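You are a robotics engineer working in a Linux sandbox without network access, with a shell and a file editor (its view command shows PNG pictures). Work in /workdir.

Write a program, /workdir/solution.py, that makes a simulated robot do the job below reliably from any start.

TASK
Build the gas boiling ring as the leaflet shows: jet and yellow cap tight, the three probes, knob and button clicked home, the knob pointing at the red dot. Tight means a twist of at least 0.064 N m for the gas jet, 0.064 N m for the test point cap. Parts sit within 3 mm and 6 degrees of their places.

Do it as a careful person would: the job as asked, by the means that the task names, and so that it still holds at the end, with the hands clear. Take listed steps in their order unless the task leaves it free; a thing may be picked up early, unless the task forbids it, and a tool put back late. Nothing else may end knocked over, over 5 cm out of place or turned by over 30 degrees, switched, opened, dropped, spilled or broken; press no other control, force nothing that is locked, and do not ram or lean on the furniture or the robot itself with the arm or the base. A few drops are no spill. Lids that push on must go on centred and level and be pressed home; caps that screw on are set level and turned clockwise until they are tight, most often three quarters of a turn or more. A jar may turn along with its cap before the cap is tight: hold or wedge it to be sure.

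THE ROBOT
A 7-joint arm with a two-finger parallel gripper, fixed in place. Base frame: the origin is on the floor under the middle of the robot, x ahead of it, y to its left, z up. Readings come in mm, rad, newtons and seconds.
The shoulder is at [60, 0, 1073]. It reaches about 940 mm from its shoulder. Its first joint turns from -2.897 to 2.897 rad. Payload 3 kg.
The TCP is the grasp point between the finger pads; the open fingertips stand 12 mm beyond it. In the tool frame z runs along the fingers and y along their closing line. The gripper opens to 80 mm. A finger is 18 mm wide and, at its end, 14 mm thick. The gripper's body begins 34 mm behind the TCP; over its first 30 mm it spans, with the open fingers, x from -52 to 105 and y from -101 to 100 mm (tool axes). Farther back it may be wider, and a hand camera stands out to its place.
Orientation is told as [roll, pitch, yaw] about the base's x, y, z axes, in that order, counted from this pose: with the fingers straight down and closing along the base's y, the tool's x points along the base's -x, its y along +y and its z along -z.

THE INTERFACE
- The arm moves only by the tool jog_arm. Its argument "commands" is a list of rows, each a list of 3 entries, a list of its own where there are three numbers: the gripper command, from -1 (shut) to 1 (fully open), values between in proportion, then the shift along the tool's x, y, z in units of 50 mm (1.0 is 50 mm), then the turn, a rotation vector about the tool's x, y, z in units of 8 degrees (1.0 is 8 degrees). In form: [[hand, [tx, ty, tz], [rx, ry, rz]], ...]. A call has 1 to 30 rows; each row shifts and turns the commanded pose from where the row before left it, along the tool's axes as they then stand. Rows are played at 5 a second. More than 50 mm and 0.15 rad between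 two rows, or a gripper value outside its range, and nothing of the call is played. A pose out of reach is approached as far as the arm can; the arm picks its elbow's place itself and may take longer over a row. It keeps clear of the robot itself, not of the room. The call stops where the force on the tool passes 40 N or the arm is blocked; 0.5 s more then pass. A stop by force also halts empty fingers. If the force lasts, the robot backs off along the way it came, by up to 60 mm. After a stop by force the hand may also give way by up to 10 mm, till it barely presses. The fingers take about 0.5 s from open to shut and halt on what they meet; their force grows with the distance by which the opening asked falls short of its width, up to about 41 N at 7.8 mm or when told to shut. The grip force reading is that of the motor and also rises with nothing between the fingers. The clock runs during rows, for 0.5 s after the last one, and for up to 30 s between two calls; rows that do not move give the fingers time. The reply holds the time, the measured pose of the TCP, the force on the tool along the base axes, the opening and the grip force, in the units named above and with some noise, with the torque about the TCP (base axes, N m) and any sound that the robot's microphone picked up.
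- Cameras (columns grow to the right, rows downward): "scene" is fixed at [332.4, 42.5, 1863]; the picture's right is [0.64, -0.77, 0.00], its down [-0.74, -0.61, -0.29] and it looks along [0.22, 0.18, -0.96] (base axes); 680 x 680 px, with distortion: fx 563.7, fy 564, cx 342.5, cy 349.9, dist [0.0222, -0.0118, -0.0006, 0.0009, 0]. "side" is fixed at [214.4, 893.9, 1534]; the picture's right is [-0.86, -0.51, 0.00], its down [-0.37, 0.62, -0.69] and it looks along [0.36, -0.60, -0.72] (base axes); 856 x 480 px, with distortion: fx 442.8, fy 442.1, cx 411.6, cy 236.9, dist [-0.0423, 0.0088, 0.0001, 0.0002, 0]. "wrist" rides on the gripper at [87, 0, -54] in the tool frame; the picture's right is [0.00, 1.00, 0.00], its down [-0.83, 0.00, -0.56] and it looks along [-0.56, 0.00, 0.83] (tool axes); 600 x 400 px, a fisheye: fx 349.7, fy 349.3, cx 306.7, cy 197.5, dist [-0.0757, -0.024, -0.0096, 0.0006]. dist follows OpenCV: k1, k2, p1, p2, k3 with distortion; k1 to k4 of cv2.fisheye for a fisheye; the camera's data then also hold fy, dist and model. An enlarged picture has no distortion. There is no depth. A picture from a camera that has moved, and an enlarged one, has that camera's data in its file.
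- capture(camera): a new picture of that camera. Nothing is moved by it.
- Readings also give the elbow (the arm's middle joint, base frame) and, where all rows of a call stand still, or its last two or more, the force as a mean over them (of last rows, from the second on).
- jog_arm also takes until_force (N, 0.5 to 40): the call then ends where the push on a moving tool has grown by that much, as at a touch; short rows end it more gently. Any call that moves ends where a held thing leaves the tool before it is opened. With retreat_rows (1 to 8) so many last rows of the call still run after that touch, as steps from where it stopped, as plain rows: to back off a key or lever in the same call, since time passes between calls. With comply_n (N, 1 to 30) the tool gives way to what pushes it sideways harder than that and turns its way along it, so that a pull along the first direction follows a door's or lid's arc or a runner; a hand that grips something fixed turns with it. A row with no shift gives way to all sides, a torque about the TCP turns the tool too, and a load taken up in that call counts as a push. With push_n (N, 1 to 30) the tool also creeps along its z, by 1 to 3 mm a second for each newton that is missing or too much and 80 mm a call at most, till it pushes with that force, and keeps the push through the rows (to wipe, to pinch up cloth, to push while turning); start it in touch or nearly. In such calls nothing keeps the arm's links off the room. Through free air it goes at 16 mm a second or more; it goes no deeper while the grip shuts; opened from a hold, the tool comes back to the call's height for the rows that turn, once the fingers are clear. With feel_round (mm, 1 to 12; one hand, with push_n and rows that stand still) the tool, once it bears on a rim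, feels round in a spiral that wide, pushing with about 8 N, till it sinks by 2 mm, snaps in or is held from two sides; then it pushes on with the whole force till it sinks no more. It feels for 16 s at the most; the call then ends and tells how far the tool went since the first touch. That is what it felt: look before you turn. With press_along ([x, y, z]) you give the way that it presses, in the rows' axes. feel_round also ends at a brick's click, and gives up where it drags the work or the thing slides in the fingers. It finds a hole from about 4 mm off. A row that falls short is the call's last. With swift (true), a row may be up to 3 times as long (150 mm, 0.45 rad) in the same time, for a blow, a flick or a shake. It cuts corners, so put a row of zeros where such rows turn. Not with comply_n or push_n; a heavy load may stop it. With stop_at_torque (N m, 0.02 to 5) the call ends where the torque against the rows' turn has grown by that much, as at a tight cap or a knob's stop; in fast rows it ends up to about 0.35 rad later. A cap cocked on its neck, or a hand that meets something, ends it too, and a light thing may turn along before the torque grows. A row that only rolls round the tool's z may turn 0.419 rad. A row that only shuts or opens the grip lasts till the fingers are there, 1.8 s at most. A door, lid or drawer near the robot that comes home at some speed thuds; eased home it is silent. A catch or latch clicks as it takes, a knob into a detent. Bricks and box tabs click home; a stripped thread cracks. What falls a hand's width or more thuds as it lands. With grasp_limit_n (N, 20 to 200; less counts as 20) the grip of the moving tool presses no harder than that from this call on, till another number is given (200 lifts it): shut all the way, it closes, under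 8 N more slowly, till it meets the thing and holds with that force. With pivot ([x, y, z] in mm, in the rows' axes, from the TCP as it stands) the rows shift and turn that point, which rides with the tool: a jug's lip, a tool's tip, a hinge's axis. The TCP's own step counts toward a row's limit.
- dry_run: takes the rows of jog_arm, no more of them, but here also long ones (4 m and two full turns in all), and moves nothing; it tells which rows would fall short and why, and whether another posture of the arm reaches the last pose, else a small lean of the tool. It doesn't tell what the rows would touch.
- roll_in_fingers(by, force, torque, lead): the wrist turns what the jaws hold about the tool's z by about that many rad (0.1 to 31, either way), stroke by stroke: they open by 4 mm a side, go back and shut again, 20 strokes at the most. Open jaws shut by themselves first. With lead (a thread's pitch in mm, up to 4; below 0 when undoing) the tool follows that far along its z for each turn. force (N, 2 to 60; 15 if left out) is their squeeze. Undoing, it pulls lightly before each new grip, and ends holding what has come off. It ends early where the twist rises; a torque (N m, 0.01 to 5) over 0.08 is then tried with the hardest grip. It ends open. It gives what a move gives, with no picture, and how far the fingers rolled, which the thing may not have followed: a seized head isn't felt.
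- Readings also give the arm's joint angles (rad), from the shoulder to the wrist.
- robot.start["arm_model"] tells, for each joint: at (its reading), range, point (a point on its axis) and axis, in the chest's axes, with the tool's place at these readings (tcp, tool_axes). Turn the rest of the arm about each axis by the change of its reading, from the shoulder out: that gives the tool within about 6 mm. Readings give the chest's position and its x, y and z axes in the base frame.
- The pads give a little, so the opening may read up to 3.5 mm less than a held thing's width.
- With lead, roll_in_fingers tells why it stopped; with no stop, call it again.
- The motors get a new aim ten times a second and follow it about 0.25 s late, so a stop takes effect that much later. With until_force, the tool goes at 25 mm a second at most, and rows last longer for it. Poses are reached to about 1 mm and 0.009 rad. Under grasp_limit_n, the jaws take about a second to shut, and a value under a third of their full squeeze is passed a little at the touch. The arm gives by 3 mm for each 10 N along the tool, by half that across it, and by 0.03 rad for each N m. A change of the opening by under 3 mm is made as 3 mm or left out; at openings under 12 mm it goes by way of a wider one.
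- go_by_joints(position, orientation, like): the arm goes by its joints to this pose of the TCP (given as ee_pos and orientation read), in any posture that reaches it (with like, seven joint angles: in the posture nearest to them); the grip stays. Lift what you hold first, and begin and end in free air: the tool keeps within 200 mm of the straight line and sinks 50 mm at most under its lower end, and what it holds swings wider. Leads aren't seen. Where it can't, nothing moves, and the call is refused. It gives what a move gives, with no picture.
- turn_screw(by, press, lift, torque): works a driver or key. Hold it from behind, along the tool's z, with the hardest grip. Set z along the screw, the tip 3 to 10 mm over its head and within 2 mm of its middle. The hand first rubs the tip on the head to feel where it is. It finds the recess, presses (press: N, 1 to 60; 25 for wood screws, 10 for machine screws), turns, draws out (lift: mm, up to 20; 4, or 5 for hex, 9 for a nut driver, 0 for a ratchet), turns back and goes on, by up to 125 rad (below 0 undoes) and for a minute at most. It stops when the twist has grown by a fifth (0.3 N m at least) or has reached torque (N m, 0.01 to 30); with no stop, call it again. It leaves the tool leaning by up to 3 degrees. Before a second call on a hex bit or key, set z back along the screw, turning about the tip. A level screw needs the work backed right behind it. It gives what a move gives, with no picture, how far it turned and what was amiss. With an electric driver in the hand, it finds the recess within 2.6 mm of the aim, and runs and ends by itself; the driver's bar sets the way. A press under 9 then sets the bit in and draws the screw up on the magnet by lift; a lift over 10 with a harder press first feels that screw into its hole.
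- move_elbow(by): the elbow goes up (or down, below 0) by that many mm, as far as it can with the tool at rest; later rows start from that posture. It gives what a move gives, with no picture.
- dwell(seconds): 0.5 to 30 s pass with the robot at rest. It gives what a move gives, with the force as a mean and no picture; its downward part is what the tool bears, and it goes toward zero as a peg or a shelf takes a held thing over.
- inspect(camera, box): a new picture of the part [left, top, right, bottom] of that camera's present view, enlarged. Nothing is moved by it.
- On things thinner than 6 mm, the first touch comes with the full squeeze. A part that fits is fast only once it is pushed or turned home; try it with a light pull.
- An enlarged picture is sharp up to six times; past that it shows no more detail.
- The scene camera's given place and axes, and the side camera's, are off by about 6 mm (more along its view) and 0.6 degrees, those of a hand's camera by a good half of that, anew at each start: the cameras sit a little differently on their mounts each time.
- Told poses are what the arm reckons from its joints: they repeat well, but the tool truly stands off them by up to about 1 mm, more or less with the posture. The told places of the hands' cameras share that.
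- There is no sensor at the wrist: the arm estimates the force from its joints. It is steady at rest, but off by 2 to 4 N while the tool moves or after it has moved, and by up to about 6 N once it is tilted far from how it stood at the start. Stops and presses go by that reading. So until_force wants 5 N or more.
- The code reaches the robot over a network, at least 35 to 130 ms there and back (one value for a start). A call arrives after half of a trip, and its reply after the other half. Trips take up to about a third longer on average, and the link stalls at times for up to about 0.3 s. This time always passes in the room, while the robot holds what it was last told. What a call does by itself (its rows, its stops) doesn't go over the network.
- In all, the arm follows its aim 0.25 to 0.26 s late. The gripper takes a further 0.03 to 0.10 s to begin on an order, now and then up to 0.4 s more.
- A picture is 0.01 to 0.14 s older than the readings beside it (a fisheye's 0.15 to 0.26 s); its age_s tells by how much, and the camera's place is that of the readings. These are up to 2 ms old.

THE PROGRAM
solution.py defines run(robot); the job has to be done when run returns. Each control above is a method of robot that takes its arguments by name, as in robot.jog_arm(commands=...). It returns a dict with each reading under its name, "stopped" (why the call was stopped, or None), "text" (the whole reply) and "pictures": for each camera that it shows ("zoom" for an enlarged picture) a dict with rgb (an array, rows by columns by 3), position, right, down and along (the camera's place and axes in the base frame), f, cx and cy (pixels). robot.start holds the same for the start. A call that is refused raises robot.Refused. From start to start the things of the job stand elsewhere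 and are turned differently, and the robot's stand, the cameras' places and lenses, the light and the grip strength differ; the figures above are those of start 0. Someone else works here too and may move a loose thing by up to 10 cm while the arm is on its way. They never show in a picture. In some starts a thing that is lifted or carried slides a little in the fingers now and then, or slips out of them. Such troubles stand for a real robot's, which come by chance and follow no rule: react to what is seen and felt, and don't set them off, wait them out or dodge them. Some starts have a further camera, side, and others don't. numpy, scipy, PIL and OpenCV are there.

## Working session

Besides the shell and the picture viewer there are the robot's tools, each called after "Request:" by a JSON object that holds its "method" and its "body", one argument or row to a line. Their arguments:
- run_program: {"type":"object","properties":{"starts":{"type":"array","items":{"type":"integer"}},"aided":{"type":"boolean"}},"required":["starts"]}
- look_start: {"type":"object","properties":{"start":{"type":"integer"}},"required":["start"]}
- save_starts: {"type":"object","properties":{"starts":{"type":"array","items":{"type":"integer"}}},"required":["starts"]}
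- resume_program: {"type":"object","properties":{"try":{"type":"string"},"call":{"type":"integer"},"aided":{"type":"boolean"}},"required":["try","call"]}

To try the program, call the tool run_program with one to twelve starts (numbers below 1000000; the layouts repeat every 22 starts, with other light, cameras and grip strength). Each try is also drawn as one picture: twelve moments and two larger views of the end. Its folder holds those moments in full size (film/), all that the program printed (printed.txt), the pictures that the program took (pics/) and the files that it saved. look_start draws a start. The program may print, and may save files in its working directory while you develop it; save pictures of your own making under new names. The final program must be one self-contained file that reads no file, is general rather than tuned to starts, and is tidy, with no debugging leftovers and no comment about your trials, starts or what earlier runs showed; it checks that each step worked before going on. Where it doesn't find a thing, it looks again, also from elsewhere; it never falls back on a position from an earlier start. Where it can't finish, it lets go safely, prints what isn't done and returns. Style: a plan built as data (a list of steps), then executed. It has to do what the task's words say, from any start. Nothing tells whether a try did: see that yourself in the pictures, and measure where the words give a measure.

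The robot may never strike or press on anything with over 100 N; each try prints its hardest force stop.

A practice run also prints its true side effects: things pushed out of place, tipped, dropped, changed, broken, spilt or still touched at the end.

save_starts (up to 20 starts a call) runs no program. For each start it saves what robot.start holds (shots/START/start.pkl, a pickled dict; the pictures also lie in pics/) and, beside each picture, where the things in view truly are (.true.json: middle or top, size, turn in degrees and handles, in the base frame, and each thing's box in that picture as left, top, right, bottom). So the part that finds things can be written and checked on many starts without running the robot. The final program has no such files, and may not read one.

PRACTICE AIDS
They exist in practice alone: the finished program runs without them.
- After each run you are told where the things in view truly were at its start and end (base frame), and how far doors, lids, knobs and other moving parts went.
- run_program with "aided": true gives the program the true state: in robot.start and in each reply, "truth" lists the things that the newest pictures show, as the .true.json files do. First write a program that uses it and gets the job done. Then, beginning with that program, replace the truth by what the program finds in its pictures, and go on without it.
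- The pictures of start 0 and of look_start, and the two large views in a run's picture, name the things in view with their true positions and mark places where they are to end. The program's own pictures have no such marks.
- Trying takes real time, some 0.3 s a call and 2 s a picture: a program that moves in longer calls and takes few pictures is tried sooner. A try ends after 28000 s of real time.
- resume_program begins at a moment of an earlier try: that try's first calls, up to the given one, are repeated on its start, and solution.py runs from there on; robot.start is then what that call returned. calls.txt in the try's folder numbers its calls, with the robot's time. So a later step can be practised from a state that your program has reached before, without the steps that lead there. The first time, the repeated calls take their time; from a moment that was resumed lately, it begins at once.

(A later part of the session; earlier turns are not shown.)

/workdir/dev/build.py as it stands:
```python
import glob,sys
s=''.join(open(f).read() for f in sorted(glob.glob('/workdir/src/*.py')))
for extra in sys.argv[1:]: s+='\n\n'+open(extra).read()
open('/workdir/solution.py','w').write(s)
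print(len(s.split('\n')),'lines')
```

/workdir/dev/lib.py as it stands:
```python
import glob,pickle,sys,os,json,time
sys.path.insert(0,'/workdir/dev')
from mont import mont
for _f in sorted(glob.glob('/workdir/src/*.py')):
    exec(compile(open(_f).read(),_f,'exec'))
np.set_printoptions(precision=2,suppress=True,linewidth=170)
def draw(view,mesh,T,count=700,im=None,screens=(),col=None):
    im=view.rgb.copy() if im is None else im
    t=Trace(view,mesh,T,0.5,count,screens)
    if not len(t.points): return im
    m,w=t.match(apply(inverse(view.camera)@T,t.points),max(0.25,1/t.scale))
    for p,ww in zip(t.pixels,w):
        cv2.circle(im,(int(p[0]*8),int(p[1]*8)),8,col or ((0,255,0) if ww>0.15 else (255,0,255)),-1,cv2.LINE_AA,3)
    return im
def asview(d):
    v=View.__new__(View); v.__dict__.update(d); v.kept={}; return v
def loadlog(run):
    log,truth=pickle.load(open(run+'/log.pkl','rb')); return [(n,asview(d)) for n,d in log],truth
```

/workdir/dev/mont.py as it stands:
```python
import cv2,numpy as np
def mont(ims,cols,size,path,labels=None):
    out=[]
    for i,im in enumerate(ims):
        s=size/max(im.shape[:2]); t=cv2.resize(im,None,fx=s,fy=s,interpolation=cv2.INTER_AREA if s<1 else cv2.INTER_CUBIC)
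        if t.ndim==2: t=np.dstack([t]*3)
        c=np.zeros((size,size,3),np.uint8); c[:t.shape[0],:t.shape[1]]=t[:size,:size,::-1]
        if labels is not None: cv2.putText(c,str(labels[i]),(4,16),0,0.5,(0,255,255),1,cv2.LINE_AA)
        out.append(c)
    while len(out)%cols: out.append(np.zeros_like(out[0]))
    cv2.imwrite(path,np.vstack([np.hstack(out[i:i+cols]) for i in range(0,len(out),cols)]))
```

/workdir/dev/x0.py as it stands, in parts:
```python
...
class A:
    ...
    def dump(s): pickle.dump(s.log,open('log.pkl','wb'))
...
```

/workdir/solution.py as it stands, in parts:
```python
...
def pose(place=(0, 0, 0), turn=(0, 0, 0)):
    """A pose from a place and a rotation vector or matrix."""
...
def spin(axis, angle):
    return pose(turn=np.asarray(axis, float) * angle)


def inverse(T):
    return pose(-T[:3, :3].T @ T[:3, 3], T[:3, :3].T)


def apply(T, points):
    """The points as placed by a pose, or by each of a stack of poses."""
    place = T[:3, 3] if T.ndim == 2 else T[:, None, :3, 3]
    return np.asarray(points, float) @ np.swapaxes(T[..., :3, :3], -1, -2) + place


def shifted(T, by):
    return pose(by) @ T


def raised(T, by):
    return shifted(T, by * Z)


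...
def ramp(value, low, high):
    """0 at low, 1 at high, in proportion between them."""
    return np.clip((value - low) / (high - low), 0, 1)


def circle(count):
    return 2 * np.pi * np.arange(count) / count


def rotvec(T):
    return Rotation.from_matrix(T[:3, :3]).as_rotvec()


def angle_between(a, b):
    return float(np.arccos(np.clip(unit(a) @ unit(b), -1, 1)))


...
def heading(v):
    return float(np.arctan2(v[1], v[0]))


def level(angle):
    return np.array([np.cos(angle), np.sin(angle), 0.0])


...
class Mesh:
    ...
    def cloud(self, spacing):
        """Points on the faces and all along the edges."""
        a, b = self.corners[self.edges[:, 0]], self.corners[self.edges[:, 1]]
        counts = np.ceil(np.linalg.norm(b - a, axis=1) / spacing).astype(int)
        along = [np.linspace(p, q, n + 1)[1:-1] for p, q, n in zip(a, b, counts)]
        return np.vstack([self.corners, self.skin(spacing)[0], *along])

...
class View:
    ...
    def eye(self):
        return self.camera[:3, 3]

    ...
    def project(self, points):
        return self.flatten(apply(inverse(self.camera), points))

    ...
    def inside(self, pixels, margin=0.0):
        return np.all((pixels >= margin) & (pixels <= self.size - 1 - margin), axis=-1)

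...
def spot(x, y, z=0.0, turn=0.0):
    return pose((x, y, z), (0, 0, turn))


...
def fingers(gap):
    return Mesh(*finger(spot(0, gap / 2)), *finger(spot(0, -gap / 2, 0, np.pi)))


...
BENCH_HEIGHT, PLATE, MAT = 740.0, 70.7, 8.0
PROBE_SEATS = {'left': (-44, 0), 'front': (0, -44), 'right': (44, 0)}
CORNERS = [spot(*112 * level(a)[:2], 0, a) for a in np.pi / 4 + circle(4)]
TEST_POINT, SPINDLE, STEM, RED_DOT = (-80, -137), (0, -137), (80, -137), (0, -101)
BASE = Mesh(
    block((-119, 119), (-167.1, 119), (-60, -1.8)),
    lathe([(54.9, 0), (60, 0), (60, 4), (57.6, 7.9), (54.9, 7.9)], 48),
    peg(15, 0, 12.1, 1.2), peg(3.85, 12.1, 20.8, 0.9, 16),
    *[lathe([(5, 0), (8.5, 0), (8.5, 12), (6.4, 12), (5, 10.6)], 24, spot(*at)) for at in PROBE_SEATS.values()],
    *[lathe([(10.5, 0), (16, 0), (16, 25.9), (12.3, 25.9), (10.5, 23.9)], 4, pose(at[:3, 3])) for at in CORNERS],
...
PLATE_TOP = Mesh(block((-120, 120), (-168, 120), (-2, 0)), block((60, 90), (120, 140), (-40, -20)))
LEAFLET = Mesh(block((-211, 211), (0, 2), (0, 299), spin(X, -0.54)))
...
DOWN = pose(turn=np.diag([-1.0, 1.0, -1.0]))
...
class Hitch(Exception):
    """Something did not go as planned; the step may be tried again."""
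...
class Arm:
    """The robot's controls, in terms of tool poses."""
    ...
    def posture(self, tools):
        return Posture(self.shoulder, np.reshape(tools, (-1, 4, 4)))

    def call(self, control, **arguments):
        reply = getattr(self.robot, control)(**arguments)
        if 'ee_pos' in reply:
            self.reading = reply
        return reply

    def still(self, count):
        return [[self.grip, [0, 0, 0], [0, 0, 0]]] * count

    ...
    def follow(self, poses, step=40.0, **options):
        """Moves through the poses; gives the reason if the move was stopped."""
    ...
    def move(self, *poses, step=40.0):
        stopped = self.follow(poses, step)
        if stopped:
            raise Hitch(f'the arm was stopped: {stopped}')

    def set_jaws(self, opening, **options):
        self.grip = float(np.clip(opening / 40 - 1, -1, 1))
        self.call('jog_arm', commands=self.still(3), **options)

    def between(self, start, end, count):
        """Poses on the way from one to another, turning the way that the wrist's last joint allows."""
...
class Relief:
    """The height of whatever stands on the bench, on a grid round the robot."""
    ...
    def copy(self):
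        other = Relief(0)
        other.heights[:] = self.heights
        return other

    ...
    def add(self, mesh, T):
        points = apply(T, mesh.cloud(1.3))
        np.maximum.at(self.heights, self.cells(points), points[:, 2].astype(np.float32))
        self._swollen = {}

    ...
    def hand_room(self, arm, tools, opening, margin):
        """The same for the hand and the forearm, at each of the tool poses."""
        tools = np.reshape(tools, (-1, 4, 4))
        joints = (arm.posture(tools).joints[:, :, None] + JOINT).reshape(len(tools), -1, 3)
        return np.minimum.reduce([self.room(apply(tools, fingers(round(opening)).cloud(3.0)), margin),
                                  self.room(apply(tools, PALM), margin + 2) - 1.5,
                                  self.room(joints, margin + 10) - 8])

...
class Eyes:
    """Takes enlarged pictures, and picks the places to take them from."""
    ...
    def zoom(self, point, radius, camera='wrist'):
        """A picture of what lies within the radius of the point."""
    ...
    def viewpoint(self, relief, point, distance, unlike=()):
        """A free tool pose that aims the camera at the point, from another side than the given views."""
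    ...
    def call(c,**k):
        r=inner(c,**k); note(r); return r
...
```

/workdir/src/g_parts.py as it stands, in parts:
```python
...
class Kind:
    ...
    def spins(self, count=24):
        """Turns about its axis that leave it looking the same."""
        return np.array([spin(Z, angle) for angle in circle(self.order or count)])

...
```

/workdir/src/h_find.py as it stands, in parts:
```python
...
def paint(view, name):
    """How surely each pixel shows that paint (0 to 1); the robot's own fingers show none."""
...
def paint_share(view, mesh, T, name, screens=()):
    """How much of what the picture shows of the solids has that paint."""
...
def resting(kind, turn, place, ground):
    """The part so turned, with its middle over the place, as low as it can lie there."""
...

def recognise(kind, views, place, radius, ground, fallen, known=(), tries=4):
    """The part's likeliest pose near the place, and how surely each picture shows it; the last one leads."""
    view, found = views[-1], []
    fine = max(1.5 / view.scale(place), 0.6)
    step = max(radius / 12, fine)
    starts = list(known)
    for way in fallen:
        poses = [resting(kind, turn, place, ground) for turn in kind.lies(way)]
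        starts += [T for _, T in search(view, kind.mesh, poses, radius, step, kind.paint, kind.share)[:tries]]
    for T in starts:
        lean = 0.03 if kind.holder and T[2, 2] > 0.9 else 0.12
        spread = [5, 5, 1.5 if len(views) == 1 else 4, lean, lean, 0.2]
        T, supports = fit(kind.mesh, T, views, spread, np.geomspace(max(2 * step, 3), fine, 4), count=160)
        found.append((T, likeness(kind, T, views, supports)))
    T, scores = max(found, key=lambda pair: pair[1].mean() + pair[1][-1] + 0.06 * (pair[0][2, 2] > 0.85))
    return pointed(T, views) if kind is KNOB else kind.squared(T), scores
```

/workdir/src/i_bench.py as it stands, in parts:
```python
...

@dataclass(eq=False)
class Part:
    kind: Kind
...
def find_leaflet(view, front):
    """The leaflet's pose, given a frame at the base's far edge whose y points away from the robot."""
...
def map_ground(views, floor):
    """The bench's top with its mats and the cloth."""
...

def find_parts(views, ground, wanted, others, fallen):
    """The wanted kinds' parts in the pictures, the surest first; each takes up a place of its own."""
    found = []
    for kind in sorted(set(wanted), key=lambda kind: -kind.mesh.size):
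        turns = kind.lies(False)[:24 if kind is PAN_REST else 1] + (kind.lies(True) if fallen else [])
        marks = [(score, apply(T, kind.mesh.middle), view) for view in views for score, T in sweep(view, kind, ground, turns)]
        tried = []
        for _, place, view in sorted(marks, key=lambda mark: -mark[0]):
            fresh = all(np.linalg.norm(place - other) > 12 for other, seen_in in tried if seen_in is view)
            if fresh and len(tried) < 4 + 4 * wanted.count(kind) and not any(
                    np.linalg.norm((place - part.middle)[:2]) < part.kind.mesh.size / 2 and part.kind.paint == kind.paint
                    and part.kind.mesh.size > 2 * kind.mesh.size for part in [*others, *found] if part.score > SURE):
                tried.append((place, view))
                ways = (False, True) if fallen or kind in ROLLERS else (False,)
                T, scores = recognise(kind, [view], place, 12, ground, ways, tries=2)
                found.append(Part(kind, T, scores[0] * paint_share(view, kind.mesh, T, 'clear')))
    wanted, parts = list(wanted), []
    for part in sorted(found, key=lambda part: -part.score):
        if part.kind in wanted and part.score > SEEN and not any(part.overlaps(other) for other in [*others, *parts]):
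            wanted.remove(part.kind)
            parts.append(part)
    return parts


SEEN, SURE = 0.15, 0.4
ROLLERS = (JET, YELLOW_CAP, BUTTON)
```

```bash
cd /workdir && python - <<'E'
def sub(path,a,b):
    s=open(path).read(); assert s.count(a)==1,(path,a,s.count(a)); open(path,'w').write(s.replace(a,b))
sub('src/i_bench.py','''

SEEN, SURE = 0.15, 0.4
ROLLERS = (JET, YELLOW_CAP, BUTTON)
''','''

class Bench:
    """What is known of the bench: the base, the ground, the loose parts and those that are fitted."""

    def __init__(self):
        self.base, self.leaflet, self.ground = None, None, Relief(BENCH_HEIGHT + 280)
        self.loose, self.holders, self.fitted = [], [], {}

    def built(self):
        return [Part(step.kind, self.base @ at, 1.0) for step, at in self.fitted.items()]

    def screens(self, point, without=None):
        """The parts that may stand in the way of a close look at the point."""
        return [(part.kind.mesh, part.pose) for part in self.loose + self.built()
                if part is not without and np.linalg.norm(part.middle - point) < 200]

    def relief(self, without=None):
        relief = self.ground.copy()
        solids = [(part.kind.mesh, part.pose) for part in self.loose + self.built() if part is not without]
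        for mesh, T in solids + self.holders + ([] if self.base is None else [(BASE, self.base)]):
            relief.add(mesh, T)
        return relief

    def furnish(self, ground):
        """Takes that as the ground, with the base and the leaflet on it."""
        self.ground = ground
        ground.add(PLATE_TOP, self.base)
        for T in self.leaflet:
            ground.add(LEAFLET, T)

    def place(self, right, away):
        """A point of the bench's top, counted from the base's middle as the robot sees it."""
        middle = apply(self.base, (0, -24, -PLATE))
        back = self.base[:3, 1] * np.sign(self.base[:3, 1] @ middle)
        return middle + right * np.cross(back, Z) + away * back
''')
sub('src/i_bench.py','''@dataclass(eq=False)
class Part:''','''SEEN, SURE = 0.15, 0.4
ROLLERS = (JET, YELLOW_CAP, BUTTON)


@dataclass(eq=False)
class Part:''')
sub('src/i_bench.py','''                found.append(Part(kind, T, scores[0] * paint_share(view, kind.mesh, T, 'clear')))''','''                found.append(Part(kind, T, scores[0] * in_the_open(view, kind, T, ground)))''')
sub('src/i_bench.py','''def find_parts(''','''def in_the_open(view, kind, T, ground):
    """How fully the picture shows that part, with the bench or the base round it (0 to 1)."""
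    middle = apply(T, kind.mesh.middle)
    ring = middle * [1, 1, 0] + ground.support(middle) * Z + np.array([level(a) for a in circle(24)]) * (kind.mesh.size * 0.55 + 9)
    pixels = view.project(ring)
    columns, rows = np.rint(pixels[view.inside(pixels)]).astype(int).T
    around = paint(view, 'bench' if ground.support(middle) < ground.floor + 30 else 'clear')[rows, columns].sum() / 24
    return paint_share(view, kind.mesh, T, 'clear') * ramp(around, 0.1, 0.4)


def find_parts(''')
E
cat > src/j_hand.py <<'E'


# ---------------------------------------------------------------- moving the hand over the bench

HEADROOM, TOUCH = 10.0, 7.0


def arch(heights):
    """The lowest line that bends only downward and passes over all the heights."""
    marks, top = np.arange(len(heights)), heights.copy()
    for first, last in itertools.combinations(marks, 2):
        top = np.maximum(top, np.interp(marks, [first, last], heights[[first, last]], -np.inf, -np.inf))
    return top


class Hand:
    """Moves the gripper, and the part in it, clear of what stands on the bench."""

    def __init__(self, arm, bench):
        self.arm, self.bench = arm, bench
        self.held, self.width = None, 0.0

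    @property
    def carried(self):
        """The held part's pose in the room."""
        return self.arm.tool @ self.held.pose

    def safe_heights(self, tools):
        relief = self.bench.relief()
        room = relief.hand_room(self.arm, tools, self.arm.opening, 12)
        if self.held:
            room = np.minimum(room, relief.room(apply(tools @ self.held.pose, self.held.kind.mesh.cloud(4.0)), 12))
        return tools[:, 2, 3] + HEADROOM - room

    def rise(self, height=0.0):
        """Lifts the tool straight up by so much, or more till it is clear of its neighbours."""
        tool = self.arm.tool
        height = max(height, self.safe_heights(tool[None])[0] - tool[2, 3])
        if height > 2:
            self.arm.move(raised(tool, height), step=12 if self.held else 25)

    def approach(self, target):
        """Goes to the target, or as low over it as is safe from the side."""
        arm = self.arm
        self.rise()
        way = arm.between(arm.tool, target, 10 if self.held else 13, 0.042)
        heights = self.safe_heights(way)
        heights[1:-1] = ndimage.maximum_filter1d(heights, 3)[1:-1]
        heights[[0, -1]] = np.maximum(heights, way[:, 2, 3])[[0, -1]]
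        way[:, 2, 3] = arch(heights)
        arm.move(*way[:0:-3][::-1])
        if abs(arm.reading['joint angles'][2]) > 0.8:
            arm.call('move_elbow', by=200)
        if np.linalg.norm((arm.tool - way[-1])[:3, 3]) > 1.5:
            arm.move(way[-1])

    def lower(self, target, force=TOUCH):
        """Sinks straight to the target, or till something resists; gives how far over it the tool stays."""
        arm = self.arm
        gap = (arm.tool - target)[2, 3]
        miss = inverse(arm.tool) @ raised(target, gap)
        if np.linalg.norm(miss[:3, 3]) > 6 or np.linalg.norm(rotvec(miss)) > 0.1:
            raise Hitch('the arm does not reach the place')
        for height, step in ((max(gap - 2, 0), 2.0), (12.0, 5.0), (4.0, 2.0), (0.0, 2.0)):
            if (height < gap - 1 or not height) and arm.follow([raised(target, height)], step, until_force=force):
                break
        return (arm.tool - target)[2, 3]

    def grasp(self, part, width):
        """Shuts on the part, and checks that it is between the fingers."""
        self.arm.set_jaws(0)
        if abs(self.arm.opening + 1.2 - width) > 3:
            raise Hitch(f'the fingers shut on {self.arm.opening:.1f} mm, not on the {part.kind.name}')
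        self.bench.loose.remove(part)
        self.held, self.width = Part(part.kind, inverse(self.arm.tool) @ part.pose), self.arm.opening

    def release(self):
        """Opens a little; gives the part as it is left."""
        part = Part(self.held.kind, self.carried, 1.0)
        self.held = None
        self.arm.set_jaws(self.width + 9)
        return part

    def has_lost_it(self):
        return self.arm.opening < self.width - 3.5 or self.arm.opening < 1.5

    def costs(self, relief, tools, width, gap):
        """How poor each tool pose is for holding something of that width; infinite where the hand has no room."""
        costs = np.full(len(tools), np.inf)
        which = np.nonzero((tools[:, 2, 2] < -0.3) & (np.abs(tools[:, 2, 1]) < 0.5))[0]
        if len(which):
            costs[which] = 2 * self.arm.posture(tools[which]).strain + 4 * tools[which, 2, 1] ** 2
            which = which[np.isfinite(costs[which])]
        if len(which):
            tools = tools[which]
            room = np.minimum(relief.hand_room(self.arm, tools, min(width + gap, 80), 2),
                              relief.room(apply(tools, fingers(round(width)).cloud(3.0)), 0))
            wide = relief.hand_room(self.arm, tools, min(width + gap, 80), 6)
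            costs[which] += np.where(room < 0.7, np.inf, 0.5 * ramp(room, 3, 0.7) + ramp(room - wide, 0, 4) * ramp(wide, 3, 0))
        return costs

    def plan_grip(self, part, goals, shunned=(), near=None):
        """The best hold that takes the part from its place to one of the goals: (hold, tool pose), or None."""
        relief, best, least = self.bench.relief(without=part), None, np.inf
        for hold in part.kind.holds:
            if hold.cost >= least:
                break
            tools = part.pose @ part.kind.spins() @ hold.at
            costs = hold.cost + self.costs(relief, tools, hold.width, 16)
            for other in shunned:
                costs += 2 * np.all(np.abs(tools - other)[:, :3] < [0.3, 0.3, 0.3, 6], axis=(1, 2))
            if near is not None:
                costs += np.linalg.norm((tools - near)[:, :3, :3], axis=(1, 2))
            if costs.min() < least:
                cost = costs.min() + self.costs(relief, goals @ hold.at, hold.width, 9).min()
                if cost < least:
                    best, least = (hold, tools[np.argmin(costs)]), cost
        return best

    def plan_placing(self, goals):
        """The goal at which the hand has the best place, holding the part as it does."""
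        tools = goals @ inverse(self.held.pose)
        relief = self.bench.relief()
        for lift in (0, 1.5, 3):
            costs = self.costs(relief, raised(tools, lift), self.width + 1.2, 9)
            if np.isfinite(costs.min()):
                return goals[np.argmin(costs + 0.1 * np.abs(self.arm.posture(tools).roll + 0.785))]
        raise Hitch(f'the hand has no room to set the {self.held.kind.name} down')
E
cat > src/k_scout.py <<'E'


# ---------------------------------------------------------------- looking

SURVEYS = ([(-450, -110), (-260, -10), (260, -40), (450, -10)],
           [(-330, -190), (-400, 80), (380, 100), (330, -180), (0, -200)],
           [(-560, -60), (-230, 120), (0, 0), (230, 120), (560, -100)])


class Scout:
    """Looks with the hand's camera, and keeps what is known of the bench up to date."""

    def __init__(self, hand, kinds):
        self.hand, self.bench, self.eyes, self.kinds = hand, hand.bench, Eyes(hand.arm), kinds
        self.surveys = itertools.cycle(SURVEYS)

    def look(self, point, distance, radius, slant=0.45, unlike=()):
        self.hand.approach(self.eyes.viewpoint(self.bench.relief(), point, distance, slant, unlike))
        return self.eyes.zoom(point, radius)

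    def find_site(self):
        """Finds the base and the leaflet behind it, and how the camera sits."""
        bench, arm = self.bench, self.hand.arm
        for azimuth in (0, 0.45, -0.45, 0.9, -0.9, 1.35, -1.35, 0.2, -0.2, 0.7, -0.7):
            guess = arm.shoulder * [1, 1, 0] + 600 * level(azimuth) + (BENCH_HEIGHT + PLATE) * Z
            base, score = find_base(self.look(guess, 560, 300, 0.3), guess)
            if score > 0.27:
                break
        else:
            raise Hitch('the base is not to be seen')
        bench.base = base
        over = self.look(bench.place(0, 60) + PLATE * Z, 560, 300, 0.3)
        bench.base = find_base(over, base[:3, 3])[0]
        front = pose(bench.place(0, 143), heading(bench.place(1, 0) - bench.place(0, 0)) * Z)
        leaflet, score = find_leaflet(over, front)
        bench.leaflet = [leaflet] if score > 0.25 else [front @ spot(x, 10) for x in (-150, 150)]
        bench.furnish(Relief(BENCH_HEIGHT + 100))
        if not self.hand.held:
            arm.set_jaws(30)
        views = []
        for _ in range(3):
            views.append(self.look(apply(bench.base, (0, -30, 0)), 240, 150, 0.6, views))
        bench.base, self.eyes.mount, score = calibrate(bench.base, views)
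        if score < 0.2:
            raise Hitch('the base is not clearly seen')
        self.plate = bench.base[2, 3]

    def missing(self):
        """The kinds of the parts whose places are not known."""
        wanted = list(self.kinds)
        for part in self.bench.loose + self.bench.built() + [self.hand.held]:
            if part and part.kind in wanted:
                wanted.remove(part.kind)
        return wanted

    def collect(self, views, fallen):
        """Notes the missing parts that the pictures show; a doubtful one gets a closer look."""
        bench = self.bench
        parts = find_parts(views, bench.ground, self.missing(), bench.loose + bench.built(), fallen)
        bench.loose += parts
        for part in parts:
            if part.score < SURE and not self.examine(part):
                bench.loose.remove(part)
            elif part.kind.holder and part.pose[2, 2] > 0.95:
                bench.holders.append((part.kind.holder, part.pose))

    def survey(self, fallen):
        """Looks the bench over, from other places each time."""
        bench = self.bench
        views = [self.look(bench.place(*at), 420, 250, 0.35) for at in next(self.surveys)]
        if bench.ground.floor > self.plate:
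            bench.furnish(map_ground(views, self.plate - PLATE))
        self.collect(views, fallen)

    def refine(self, part, views, radius):
        """Sets the part's pose from the pictures, if the last one shows it; tells whether it does."""
        kind = part.kind
        T, scores = recognise(kind, views, part.middle, radius, self.bench.ground, (False, True), [part.pose],
                              self.bench.screens(part.middle, part))
        if scores[-1] > SEEN:
            part.pose, part.score = T, scores[-1]
        return scores[-1] > SEEN

    def examine(self, part, unlike=()):
        """A close picture of the part, or None where it is not near its noted place."""
        size = part.kind.mesh.size
        view = self.look(part.middle, 190 + 0.5 * size, 45 + 0.55 * size, unlike=unlike)
        return view if self.refine(part, [view], 20) else None

    def locate(self, kind):
        """A loose part of that kind, with a fresh picture of it."""
        bench = self.bench
        for attempt in range(2 * len(SURVEYS)):
            for part in sorted((part for part in bench.loose if part.kind is kind), key=lambda part: -part.middle[2]):
                view = self.examine(part)
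                if view:
                    return part, view
                view = self.look(part.middle, 330, 190, 0.35)
                bench.loose.remove(part)
                self.collect([view], True)
                break
            else:
                self.survey(True)
        raise Hitch(f'the {kind.name} is not to be seen')

    def follow_base(self, view, screens=()):
        """Sets the base's pose anew from a close picture."""
        bench = self.bench
        start = raised(bench.base, self.plate - bench.base[2, 3])
        screens = [*screens, *[(part.kind.mesh, part.pose) for part in bench.built()]]
        T, support = fit(BASE, start, [view], [3, 3, 0.4, 1e-3, 1e-3, 0.01], (4, 2.5, 1.5, 1, 0.7), screens, 600)
        if support[0] < 0.12:
            self.find_site()
            raise Hitch('the base has moved')
        bench.base = T

    def gauge(self):
        """Measures how the part sits in the fingers, and where the base stands under it."""
        hand, held = self.hand, self.hand.held
        mesh, tool = held.kind.mesh, hand.arm.tool
        view = self.eyes.zoom(apply(hand.carried, (0, 0, 0)), 60 + 0.3 * mesh.size)
        slides = [np.eye(4)] + [pose(sign * by, sign * about) for sign in (-1, 1)
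                                for by, about in ((4 * X, 0 * Y), (4 * Z, 0 * Y), (0 * X, 0.2 * Y))]
        droop = 0.08 if held.kind is SPILL_RING else 0.02
        found = [fit(mesh, view.tool @ slide @ held.pose, [view], [2, 1, 2, droop, 0.1, 0.1], (3, 2, 1.2, 0.8, 0.5),
                     frame=view.tool) for slide in slides]
        scores = [likeness(held.kind, T, [view], support)[0] for T, support in found]
        T = found[np.argmax(np.add(scores, 0.03 * np.eye(len(slides))[0]))][0]
        if max(scores) < SEEN:
            raise Hitch(f'the {held.kind.name} is not seen as it was gripped')
        held.pose = inverse(view.tool) @ T
        self.follow_base(view, [(mesh, T)])

    def seat_of(self, step, views):
        """Where the step's part is found near its seat, in the base's frame, and how surely."""
        bench, kind = self.bench, step.kind
        screens = [(part.kind.mesh, part.pose) for part in bench.built()] + [(BASE, bench.base)]
        found = [fit(kind.mesh, raised(bench.base @ step.seat @ turn, height), views, [0.7, 0.7, 3, 0.05, 0.05, 0.2],
                     (2.5, 1.5, 1, 0.6), screens)
                 for height in (0, 3.5, step.mouth) for turn in [np.eye(4), spin(Z, np.pi / 6)][:1 + (kind is JET)]]
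        scores = [likeness(kind, T, views, supports, screens).mean() for T, supports in found]
        return inverse(bench.base) @ found[np.argmax(scores)][0], max(scores)
E
cat > src/l_job.py <<'E'


# ---------------------------------------------------------------- the job

@dataclass(eq=False)
class Step:
    """A part, its seat in the base's frame, how far over the seat it first meets the base, and what makes it fast."""
    name: str
    kind: Kind
    seat: np.ndarray
    mouth: float
    fix: str


PLAN = [
    Step('gas jet', JET, spot(0, 0, 12.1), 8.7, 'screw'),
    Step('test point cap', YELLOW_CAP, spot(*TEST_POINT, 4.8), 9, 'screw'),
    Step('igniter', IGNITER, spot(*PROBE_SEATS['left']), 12, 'click'),
    Step('thermocouple', THERMOCOUPLE, spot(*PROBE_SEATS['front']), 12, 'click'),
    Step('pilot burner', PILOT, spot(*PROBE_SEATS['right']), 12, 'click'),
    Step('spill ring', SPILL_RING, spot(0, 0), 7.9, 'lay'),
    Step('burner body', BODY, spot(0, 0), 12.1, 'lay'),
    Step('flame ring', FLAME_RING, spot(0, 0, 37), 7, 'lay'),
    Step('burner cap', BURNER_CAP, spot(0, 0, 50.3), 5.7, 'lay'),
    *[Step(f'pan rest {number}', PAN_REST, corner, 25.9, 'lay') for number, corner in enumerate(CORNERS, 1)],
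    Step('knob bezel', BEZEL, spot(*SPINDLE), 8.5, 'lay'),
    Step('gas knob', KNOB, spot(*SPINDLE, 8.5), 9.3, 'click'),
    Step('spark button', BUTTON, spot(*STEM, 3.8), 7.9, 'click'),
]
ATTEMPTS, TWIST, PITCH = 6, 0.09, 1.25


class Fitter:
    """Carries out the steps of a plan."""

    def __init__(self, robot, plan):
        self.arm, self.bench = Arm(robot), Bench()
        self.hand = Hand(self.arm, self.bench)
        self.scout = Scout(self.hand, [step.kind for step in plan])
        self.shunned = []

    def prepare(self):
        self.scout.find_site()
        self.arm.set_jaws(80)
        self.scout.survey(False)
        if self.scout.missing():
            self.scout.survey(True)

    def goals(self, step):
        """The poses in which the part may sit on its seat."""
        return self.bench.base @ step.seat @ np.array([spin(Z, a) for a in circle(1 if step.kind.order == 1 else 24)])

    def pick(self, part, view, goals):
        """Takes the part with a hold that suits one of the goals; tells whether there is such a hold."""
        arm, hand = self.arm, self.hand
        tool, views = None, [view]
        for _ in range(4):
            plan = hand.plan_grip(part, goals, self.shunned, tool)
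            if not plan:
                return False
            hold, better = plan
            settled = tool is not None and np.all(np.abs(better - tool)[:3] < [0.35, 0.35, 0.35, 8])
            tool = better
            if settled:
                break
            hand.approach(raised(tool @ pose(-45 * Z), 10))
            arm.set_jaws(hold.width + 16)
            views.append(self.scout.eyes.zoom(part.middle, 22 + 0.6 * part.kind.mesh.size))
            if not self.scout.refine(part, views, 8):
                raise Hitch(f'the {part.kind.name} is no longer where it was seen')
        self.shunned.append(tool)
        hand.approach(tool)
        gap = hand.lower(tool)
        if gap > 3:
            raise Hitch(f'the fingers met something {gap:.0f} mm over the {part.kind.name}')
        hand.grasp(part, hold.width)
        hand.rise(8)
        return True

    def fetch(self, step):
        part, view = self.scout.locate(step.kind)
        if not self.pick(part, view, self.goals(step)):
            raise Hitch(f'no hold takes the {part.kind.name} to its seat')

    def offer(self, step):
        """Brings the held part onto its seat as far as it goes freely; gives how far over the seat it stays."""
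        hand, bench = self.hand, self.bench
        goal = inverse(bench.base) @ hand.plan_placing(self.goals(step))

        def tool(height):
            return raised(bench.base @ goal, height) @ inverse(hand.held.pose)

        hand.approach(tool(step.mouth + 25))
        self.scout.gauge()
        hand.approach(tool(step.mouth + 15))
        if hand.lower(tool(step.mouth + 5)) > 3:
            raise Hitch(f'the {step.name} met something over its seat')
        self.scout.gauge()
        return hand.lower(tool(-2)) - 2

    def let_go(self):
        self.bench.loose.append(self.hand.release())

    def lay(self, step, height):
        if height > 2.5:
            raise Hitch(f'the {step.name} stays {height:.1f} mm over its seat')
        self.let_go()

    def click(self, step, height):
        arm, hand = self.arm, self.hand
        if height > step.mouth - 1.5:
            raise Hitch(f'the {step.name} stays {height:.1f} mm over its seat')
        arm.heard.clear()
        down = (arm.tool[:3, :3].T @ -Z).tolist()
        for _ in range(3):
            arm.call('jog_arm', commands=arm.still(12), push_n=30, press_along=down)
            if arm.heard:
                break
        load = arm.reading['force'][2]
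        arm.move(raised(arm.tool, 0.02 * load))
        self.let_go()

    def screw(self, step, height):
        arm, hand = self.arm, self.hand
        if height > step.mouth - 2:
            raise Hitch(f'the {step.name} stays {height:.1f} mm over its seat')
        self.let_go()
        part = self.bench.loose[-1]
        at = self.bench.base @ step.seat
        tools = np.array([raised(at @ spin(Z, a), height + 15) @ DOWN for a in circle(24)])
        tool = tools[np.argmin(arm.posture(tools).strain + np.abs(arm.posture(tools).roll + 1.5))]
        hand.approach(raised(tool, 40))
        arm.set_jaws(28)
        view = self.scout.eyes.zoom(part.middle, 60)
        self.scout.follow_base(view, [(part.kind.mesh, part.pose)])
        tool = shifted(tool, (self.bench.base @ step.seat - at)[:3, 3])
        hand.approach(tool)
        hand.lower(tool)
        for _ in range(4):
            reply = arm.call('roll_in_fingers', by=25, force=20, torque=TWIST, lead=PITCH)
            if 'rose to the torque' in reply['text']:
                break
        else:
            raise Hitch(f'the {step.name} does not get tight')

    def confirm(self, step):
        """Looks whether the part sits in its place."""
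        bench, scout = self.bench, self.scout
        part = bench.loose[-1]
        self.hand.rise(60)
        views = [scout.eyes.zoom(part.middle, 55 + 0.4 * step.kind.mesh.size)]
        scout.follow_base(views[0], [(part.kind.mesh, part.pose)])
        for attempt in range(2):
            at, score = scout.seat_of(step, views)
            miss = inverse(step.seat) @ at
            turn = np.linalg.norm(rotvec(miss)) if step.kind.order == 1 else angle_between(miss[:3, 2], Z)
            if score > SEEN and np.linalg.norm(miss[:3, 3]) < 2.2 and turn < 0.08:
                bench.loose.remove(part)
                bench.fitted[step] = at
                return
            if not attempt:
                views.append(scout.look(part.middle, 190, 60 + 0.4 * step.kind.mesh.size, 0.7, views))
        if score > SEEN:
            part.pose = bench.base @ at
        raise Hitch(f'the {step.name} does not sit right')

    def recover(self):
        """Brings the hand clear after a hitch, and notes where a lost part may have fallen."""
        hand = self.hand
        if hand.held and hand.has_lost_it():
            part = hand.release()
            part.pose = resting(part.kind, np.eye(4), part.middle, self.bench.ground)
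            self.bench.loose.append(part)
        elif not hand.held:
            self.arm.set_jaws(self.arm.opening + 9)
        hand.rise(20)

    def perform(self, step):
        """Tells whether the step got done."""
        for _ in range(ATTEMPTS):
            try:
                if not self.hand.held:
                    self.fetch(step)
                getattr(self, step.fix)(step, self.offer(step))
                self.confirm(step)
                return True
            except Hitch as hitch:
                print(f'{step.name}: {hitch}')
                self.recover()
        return False


def run(robot):
    fitter = Fitter(robot, PLAN)
    fitter.prepare()
    for step in PLAN:
        if not fitter.perform(step):
            print('not done:', step.name)
            return
    print('done')
E
python - <<'E'
def sub(path,a,b):
    s=open(path).read(); assert s.count(a)==1,(path,a,s.count(a)); open(path,'w').write(s.replace(a,b))
sub('/workdir/src/h_find.py','fallen, known=(), tries=4):','fallen, known=(), screens=(), tries=4):')
sub('/workdir/src/h_find.py','fine, 4), count=160)\n        found.append((T, likeness(kind, T, views, supports)))','fine, 4), screens, 160)\n        found.append((T, likeness(kind, T, views, supports, screens)))')
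E
cat > dev/trace.py <<'E'
# development wrapper: logs to trace.txt, saves views
import pickle, time, traceback, os
np.set_printoptions(precision=1, suppress=True, linewidth=200)
_log = open('trace.txt', 'w'); _t0 = time.time(); _S = dict(n=0, truth={}, views=[], fitter=None)
def LOG(*a):
    print(f"[{_S['n']}]", *a, file=_log, flush=True)
def _wrap(cls, name, after):
    inner = getattr(cls, name)
    def outer(self, *a, **k):
        r = inner(self, *a, **k); after(self, r, *a, **k); return r
    setattr(cls, name, outer)
def _call(self, r, control, **k):
    _S['n'] += 1
    for t in r.get('truth', []):
        _S['truth'] = {key: v for key, v in _S['truth'].items() if key[0] != t['name'] or t['name'] == 'pan rest'}
        _S['truth'][(t['name'], round(t['centre'][0] / 25), round(t['centre'][1] / 25))] = t
    odd = [l for l in r['text'].split('\n') if l.startswith(('heard', 'stopped', 'rolled', 'note')) or 'short' in l]
    if control not in ('jog_arm', 'inspect') or odd or 'push_n' in k:
        LOG('   ', control, {a: b for a, b in k.items() if a in ('push_n', 'until_force', 'feel_round')}, r.get('ee_pos'), 'F', r.get('force'), 'w', r.get('grip_width'), odd)
_wrap(Arm, 'call', _call)
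def _err(kind, T):
    ts = [t for t in _S['truth'].values() if t['name'] == kind.name]
    m = apply(T, kind.mesh.middle); tilt = np.degrees(angle_between(T[:3, 2], Z))
    if not ts: return f'at {m} tilt {tilt:.0f}'
    t = min(ts, key=lambda t: np.linalg.norm(m - t['centre']))
    return f"at {m} tilt {tilt:.0f} err {m - t['centre']} truetilt {t['tilt']}"
def _keep(tag, view, solids):
    d = {k: v for k, v in view.__dict__.items() if k not in ('kept', 'rgb')}
    _S['views'].append((view.number, tag, d, solids))
def _zoom(self, view, *a, **k): view.number = _S['n']
_wrap(Eyes, 'zoom', _zoom)
_find_base = find_base
def find_base(view, guess):
    T, s = _find_base(view, guess); LOG('find_base', T[:3, 3], f'{s:.2f}'); _keep('base', view, [('base', T)]); return T, s
_calibrate = calibrate
def calibrate(base, views):
    T, M, s = _calibrate(base, views); LOG('calibrate', T[:3, 3], M[:3, 3], rotvec(M) * 1000, f'{s:.2f}')
    for v in views: _keep('cal', v, [('base', T)])
    return T, M, s
_find_parts = find_parts
def find_parts(views, *a):
    t = time.time(); P = _find_parts(views, *a)
    LOG(f'find_parts {time.time() - t:.0f}s wanted {len(a[1])} found {len(P)}')
    for p in P: LOG('     ', p.kind.name, f'{p.score:.2f}', _err(p.kind, p.pose))
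    for v in views: _keep('tile', v, [(p.kind.name, p.pose) for p in P])
    return P
def _refine(self, r, part, views, radius):
    LOG('  refine', part.kind.name, r, f'{part.score:.2f}', _err(part.kind, part.pose)); _keep('refine', views[-1], [(part.kind.name, part.pose)])
_wrap(Scout, 'refine', _refine)
def _plan(self, r, part, *a):
    LOG('  plan', r and f'cost {r[0].cost:.1f} at {r[0].at[:3, 3]} hold lean {np.degrees(angle_between(-r[0].at[:3, 2], Z)):.0f} tool x {r[1][:3, 0]} z {r[1][:3, 2]}')
_wrap(Hand, 'plan_grip', _plan)
_wrap(Hand, 'lower', lambda self, r, *a, **k: LOG(f'  lower {r:.1f}', (self.arm.tool - a[0])[:2, 3], 'F', self.arm.reading['force']))
_wrap(Hand, 'grasp', lambda self, r, part, w: LOG(f'  grasp {self.arm.opening:.1f}/{w}', self.held.pose[:3, 3]))
_fit = fit
def fit(mesh, T, views, *a, **k):
    r = _fit(mesh, T, views, *a, **k)
    if mesh is BASE: _S['base'] = (views[-1], r[1][0], (r[0] - T)[:3, 3])
    return r
_likeness = likeness
def likeness(*a):
    r = _likeness(*a); _S.setdefault('like', []).append(r.mean()); return r
_gauge = Scout.gauge
def gauge(self):
    before = self.hand.held.pose.copy(); _S['like'] = []
    try: _gauge(self)
    finally:
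        after = self.hand.held.pose
        LOG('  gauge', (after - before)[:3, 3], np.degrees(rotvec(after @ inverse(before))), np.round(_S['like'], 2).tolist(), f"base {_S['base'][1]:.2f}", _S['base'][2], _err(self.hand.held.kind, self.hand.carried))
        _keep('gauge', _S['base'][0], [(self.hand.held.kind.name, self.hand.carried), ('base', self.bench.base)])
Scout.gauge = gauge
def _seat(self, r, step, views):
    m = inverse(step.seat) @ r[0]
    LOG('  seat', step.name, m[:3, 3], np.degrees(rotvec(m)), f"{r[1]:.2f} base {_S['base'][1]:.2f}", _S['base'][2]); _keep('seat', views[-1], [(step.kind.name, self.bench.base @ r[0]), ('base', self.bench.base)])
_wrap(Scout, 'seat_of', _seat)
_wrap(Fitter, 'offer', lambda self, r, step: LOG(f'  offer {r:.1f}'))
_wrap(Fitter, 'recover', lambda self, r: LOG('  RECOVERED', self.hand.held))
def _performed(self, r, step):
    LOG('STEP', step.name, r, f"clock {self.arm.reading['clock']:.0f} real {time.time() - _t0:.0f}")
_wrap(Fitter, 'perform', _performed)
_init = Hitch.__init__
Hitch.__init__ = lambda self, *a: (LOG('HITCH', *a), _init(self, *a))[1]
_run = run
def run(robot):
    try: _run(robot)
    except Exception: LOG(traceback.format_exc()); print(traceback.format_exc()[-600:])
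    pickle.dump(_S['views'], open('views.pkl', 'wb'))
E
python dev/build.py dev/trace.py && python -c "import ast;ast.parse(open('solution.py').read())"; head -20 runs/012_start3/calls.txt; cat runs/012_start3/printed.txt | head -8 | cut -c1-700
```

```text
1620 lines
1 1.9 s jog_arm
2 3.6 s jog_arm
3 6.8 s jog_arm
4 7.6 s jog_arm
5 8.8 s jog_arm
6 10.7 s jog_arm
7 11.8 s dwell
8 13.3 s jog_arm
9 15.0 s jog_arm
10 16.2 s jog_arm
11 17.9 s jog_arm
12 19.0 s dwell
13 20.4 s jog_arm
14 21.7 s jog_arm
15 23.1 s jog_arm
16 24.2 s jog_arm
17 25.3 s dwell
18 26.5 s jog_arm
19 27.5 s jog_arm
20 28.7 s jog_arm
0 12.7 [-0.2, 0.4, 1.0] [0.13, -0.1, 0.21] [-0.365, 0.572, -0.264, 2.269, 0.431, 0.34, -2.567]
30 15.4 [-0.6, 0.1, -0.6] [0.22, -0.03, 0.01] [-0.518, 0.686, -0.279, 1.967, 0.651, 1.019, -2.829]
STOP stopped in row 3: the force on the tool passed its limit at 40 N (the readings are from after the stop); the commanded pose is now the measured one
45 33.3 [-1.6, 1.2, -0.4] [0.02, 0.03, -0.05] [-0.618, 0.768, -0.264, 1.789, 0.668, 1.36, -2.848]
55 50.3 [-1.7, -0.9, -1.4] [0.36, 0.0, -0.06] [-0.689, 0.826, -0.237, 1.676, 0.682, 1.569, -2.838]
STOP stopped in row 3: the force on the tool passed its limit at 42 N (the readings are from after the stop); the commanded pose is now the measured one
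65 69.8 [-2.3, 1.0, -1.0] [0.11, 0.05, -0.2] [-0.761, 0.894, -0.202, 1.548, 0.7, 1.78, -2.812]
STOP stopped in row 3: the force on the tool passed its limit at 40 N (the readings are from after the stop); the commanded pose is now the measured one
```

Request:
{"method": "run_program", "body": {
  "starts": [3],
  "aided": true
}}

```text
start 3: the program ran to its end; ended at 160 s after 60 calls; force stops 0; side effects: none; picture: runs/015_start3/film.png
truly, at the start (base frame, mm): gas boiling ring middle [548.0, 182.0, 788.0], turned -93.0 degrees; spill ring middle [613.0, 466.0, 757.0], turned 118.0 degrees; burner body middle [467.0, 709.0, 762.0], turned -117.0 degrees; flame ring middle [394.0, 525.0, 757.0], turned -33.0 degrees; burner cap middle [378.0, 359.0, 752.0], turned 111.0 degrees; pan rest middle [622.0, -6.0, 787.0], turned 1.0 degrees; pan rest middle [623.0, -66.0, 787.0], turned 1.0 degrees; pan rest middle [624.0, -126.0, 787.0], turned 1.0 degrees; pan rest middle [625.0, -186.0, 787.0], turned 1.0 degrees; knob bezel middle [443.0, -13.0, 752.0], turned -89.0 degrees; gas jet middle [525.0, -287.0, 747.0], turned 63.0 degrees; igniter middle [524.0, -67.0, 774.0], turned -89.0 degrees; thermocouple middle [525.0, -122.0, 776.0], turned -89.0 degrees; pilot burner middle [523.0, -12.0, 773.0], turned -89.0 degrees; gas knob middle [379.0, -56.0, 762.0], turned -171.0 degrees; spark button middle [482.0, -117.0, 756.0], turned 136.0 degrees
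truly, at the end (base frame, mm): gas boiling ring middle [548.0, 182.0, 788.0], turned -93.0 degrees; spill ring middle [613.0, 466.0, 757.0], turned 118.0 degrees; burner body middle [467.0, 709.0, 762.0], turned -117.0 degrees; flame ring middle [394.0, 525.0, 757.0], turned -33.0 degrees; burner cap middle [378.0, 359.0, 752.0], turned 111.0 degrees; pan rest middle [622.0, -6.0, 787.0], turned 1.0 degrees; pan rest middle [623.0, -66.0, 787.0], turned 1.0 degrees; pan rest middle [624.0, -126.0, 787.0], turned 1.0 degrees; pan rest middle [625.0, -186.0, 787.0], turned 1.0 degrees; knob bezel middle [443.0, -13.0, 752.0], turned -89.0 degrees; gas jet middle [525.0, -287.0, 747.0], turned 63.0 degrees; igniter middle [524.0, -67.0, 774.0], turned -89.0 degrees; thermocouple middle [525.0, -122.0, 776.0], turned -89.0 degrees; pilot burner middle [523.0, -12.0, 773.0], turned -89.0 degrees; gas knob middle [379.0, -56.0, 762.0], turned -171.0 degrees; spark button middle [482.0, -117.0, 756.0], turned 136.0 degrees
gas jet: no hold takes the gas jet to its seat
gas jet: no hold takes the gas jet to its seat
gas jet: no hold takes the gas jet to its seat
gas jet: no hold takes the gas jet to its seat
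gas jet: no hold takes the gas jet to its seat
gas jet: no hold takes the gas jet to its seat
not done: gas jet
```

```bash
cd /workdir && head -60 runs/015_start3/trace.txt; cat > dev/show.py <<'E'
from lib import *
KINDS={k.name:k.mesh for k in list(globals().values()) if isinstance(k,Kind)}; KINDS['base']=BASE
def views(run):
    out=[]
    for n,tag,d,solids in pickle.load(open(run+'/views.pkl','rb')):
        v=asview(d); v.rgb=cv2.imread(f'{run}/pics/{n:03d}_zoom.png')[...,::-1].copy(); out.append((n,tag,v,solids))
    return out
if __name__=='__main__':
    run=glob.glob('runs/'+sys.argv[1]+'*')[0] if not sys.argv[1].startswith('runs') else sys.argv[1]
    want=sys.argv[2].split(','); cols=int(sys.argv[3]) if len(sys.argv)>3 else 4; size=int(sys.argv[4]) if len(sys.argv)>4 else 400
    ims,labels=[],[]
    for n,tag,v,solids in views(run):
        if (tag in want or str(n) in want) and f'{n} {tag}' not in labels:
            im=v.rgb.copy()
            if len(sys.argv)<6:
              for name,T in solids:
                try: im=draw(v,KINDS[name],T,300 if name=='base' else 90,im)
                except Exception as e: pass
            ims.append(im); labels.append(f'{n} {tag}')
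    mont(ims,cols,size,'v/a.png',labels)
E
python dev/show.py 015 base,cal,tile 4 400
```

```text
[2] find_base [516.4 124.2 808.7] 0.09
[4] find_base [564.2 188.2 805.5] 0.42
[6] find_base [565.  187.8 807.6] 0.43
[13] calibrate [562.9 181.6 810.5] [ 0.6 -1.  -2.9] [ 7.3 -3.9 -0.9] 0.39
[24] find_parts 31s wanted 16 found 16
[24]       flame ring 0.58 at [393.1 525.3 758.6] tilt 0 err [-0.9  0.3  1.6] truetilt 0
[24]       burner cap 0.55 at [377.6 358.6 751.3] tilt 18 err [-0.4 -0.4 -0.7] truetilt 18
[24]       test point cap 0.51 at [ 390.9 -165.5  755.3] tilt 4
[24]       pilot burner 0.49 at [523.  -12.1 772.8] tilt 0 err [ 0.  -0.1 -0.2] truetilt 0
[24]       pan rest 0.48 at [621.6 -64.8 787.9] tilt 0 err [-1.4  1.2  0.9] truetilt 2
[24]       pan rest 0.47 at [ 622.5 -125.   788.2] tilt 0 err [-1.5  1.   1.2] truetilt 2
[24]       spill ring 0.47 at [612.7 466.5 756.2] tilt 0 err [-0.3  0.5 -0.8] truetilt 0
[24]       knob bezel 0.46 at [443.  -12.4 751.9] tilt 2 err [ 0.   0.6 -0.1] truetilt 0
[24]       gas knob 0.45 at [378.5 -54.7 761.5] tilt 2 err [-0.5  1.3 -0.5] truetilt 0
[24]       burner body 0.44 at [465.9 710.3 761.8] tilt 1 err [-1.1  1.3 -0.2] truetilt 0
[24]       spark button 0.44 at [ 481.7 -117.   755.7] tilt 3 err [-0.3 -0.  -0.3] truetilt 0
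[24]       pan rest 0.40 at [619.5  -4.6 788.2] tilt 1 err [-2.5  1.4  1.2] truetilt 2
[24]       pan rest 0.35 at [ 623.6 -184.9  788.2] tilt 1 err [-1.4  1.1  1.2] truetilt 2
[24]       igniter 0.35 at [524.5 -66.1 774.3] tilt 0 err [0.5 0.9 0.3] truetilt 0
[24]       gas jet 0.30 at [ 527.4 -283.2  747.1] tilt 88 err [2.4 3.8 0.1] truetilt 90
[24]       thermocouple 0.28 at [ 524.4 -120.9  775.7] tilt 0 err [-0.6  1.1 -0.3] truetilt 0
[26]   refine pan rest True 0.44 at [ 624.5 -185.9  787.6] tilt 2 err [-0.5  0.1  0.6] truetilt 2
[28]   refine igniter True 0.42 at [523.8 -66.5 774.7] tilt 1 err [-0.2  0.5  0.7] truetilt 0
[30]   refine gas jet True 0.17 at [ 524.  -287.5  752. ] tilt 18 err [-1.  -0.5  5. ] truetilt 90
[32]   refine thermocouple True 0.34 at [ 524.8 -121.5  775.6] tilt 1 err [-0.2  0.5 -0.4] truetilt 0
[34]   refine gas jet True 0.17 at [ 523.9 -287.7  751.7] tilt 23 err [-1.1 -0.7  4.7] truetilt 90
[34]   plan cost 1.1 at [ 0.   0.  18.5] hold lean 0 tool x [0.6 0.7 0.4] z [ 0.4  0.2 -0.9]
[38]   refine gas jet True 0.45 at [ 525.5 -287.5  749. ] tilt 89 err [ 0.5 -0.5  2. ] truetilt 90
[38]   plan None
[38] HITCH no hold takes the gas jet to its seat
[40]   RECOVERED None
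[42]   refine gas jet True 0.40 at [ 526.1 -288.   749.3] tilt 84 err [ 1.1 -1.   2.3] truetilt 90
[42]   plan None
[42] HITCH no hold takes the gas jet to its seat
[44]   RECOVERED None
[46]   refine gas jet True 0.40 at [ 526.1 -288.1  747. ] tilt 84 err [ 1.1 -1.1 -0. ] truetilt 90
[46]   plan None
[46] HITCH no hold takes the gas jet to its seat
[48]   RECOVERED None
[50]   refine gas jet True 0.39 at [ 526.  -288.6  746.8] tilt 84 err [ 1.  -1.6 -0.2] truetilt 90
[50]   plan None
[50] HITCH no hold takes the gas jet to its seat
[52]   RECOVERED None
[54]   refine gas jet True 0.36 at [ 525.8 -288.5  746.8] tilt 84 err [ 0.8 -1.5 -0.2] truetilt 90
[54]   plan None
[54] HITCH no hold takes the gas jet to its seat
[56]   RECOVERED None
[58]   refine gas jet True 0.38 at [ 526.1 -288.4  747. ] tilt 84 err [ 1.1 -1.4 -0. ] truetilt 90
[58]   plan None
[58] HITCH no hold takes the gas jet to its seat
[60]   RECOVERED None
[60] STEP gas jet False clock 160 real 181[ WARN:0@0.743] global loadsave.cpp:275 findDecoder imread_('runs/015_start3/pics/004_zoom.png'): can't open/read file: check file path/integrity
Traceback (most recent call last):
  File "/workdir/dev/show.py", line 12, in <module>
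    for n,tag,v,solids in views(run):
                          ~~~~~^^^^^
  File "/workdir/dev/show.py", line 6, in views
    v=asview(d); v.rgb=cv2.imread(f'{run}/pics/{n:03d}_zoom.png')[...,::-1].copy(); out.append((n,tag,v,solids))
                       ~~~~~~~~~~~~~~~~~~~~~~~~~~~~~~~~~~~~~~~~~~^^^^^^^^^^
TypeError: 'NoneType' object is not subscriptable
```

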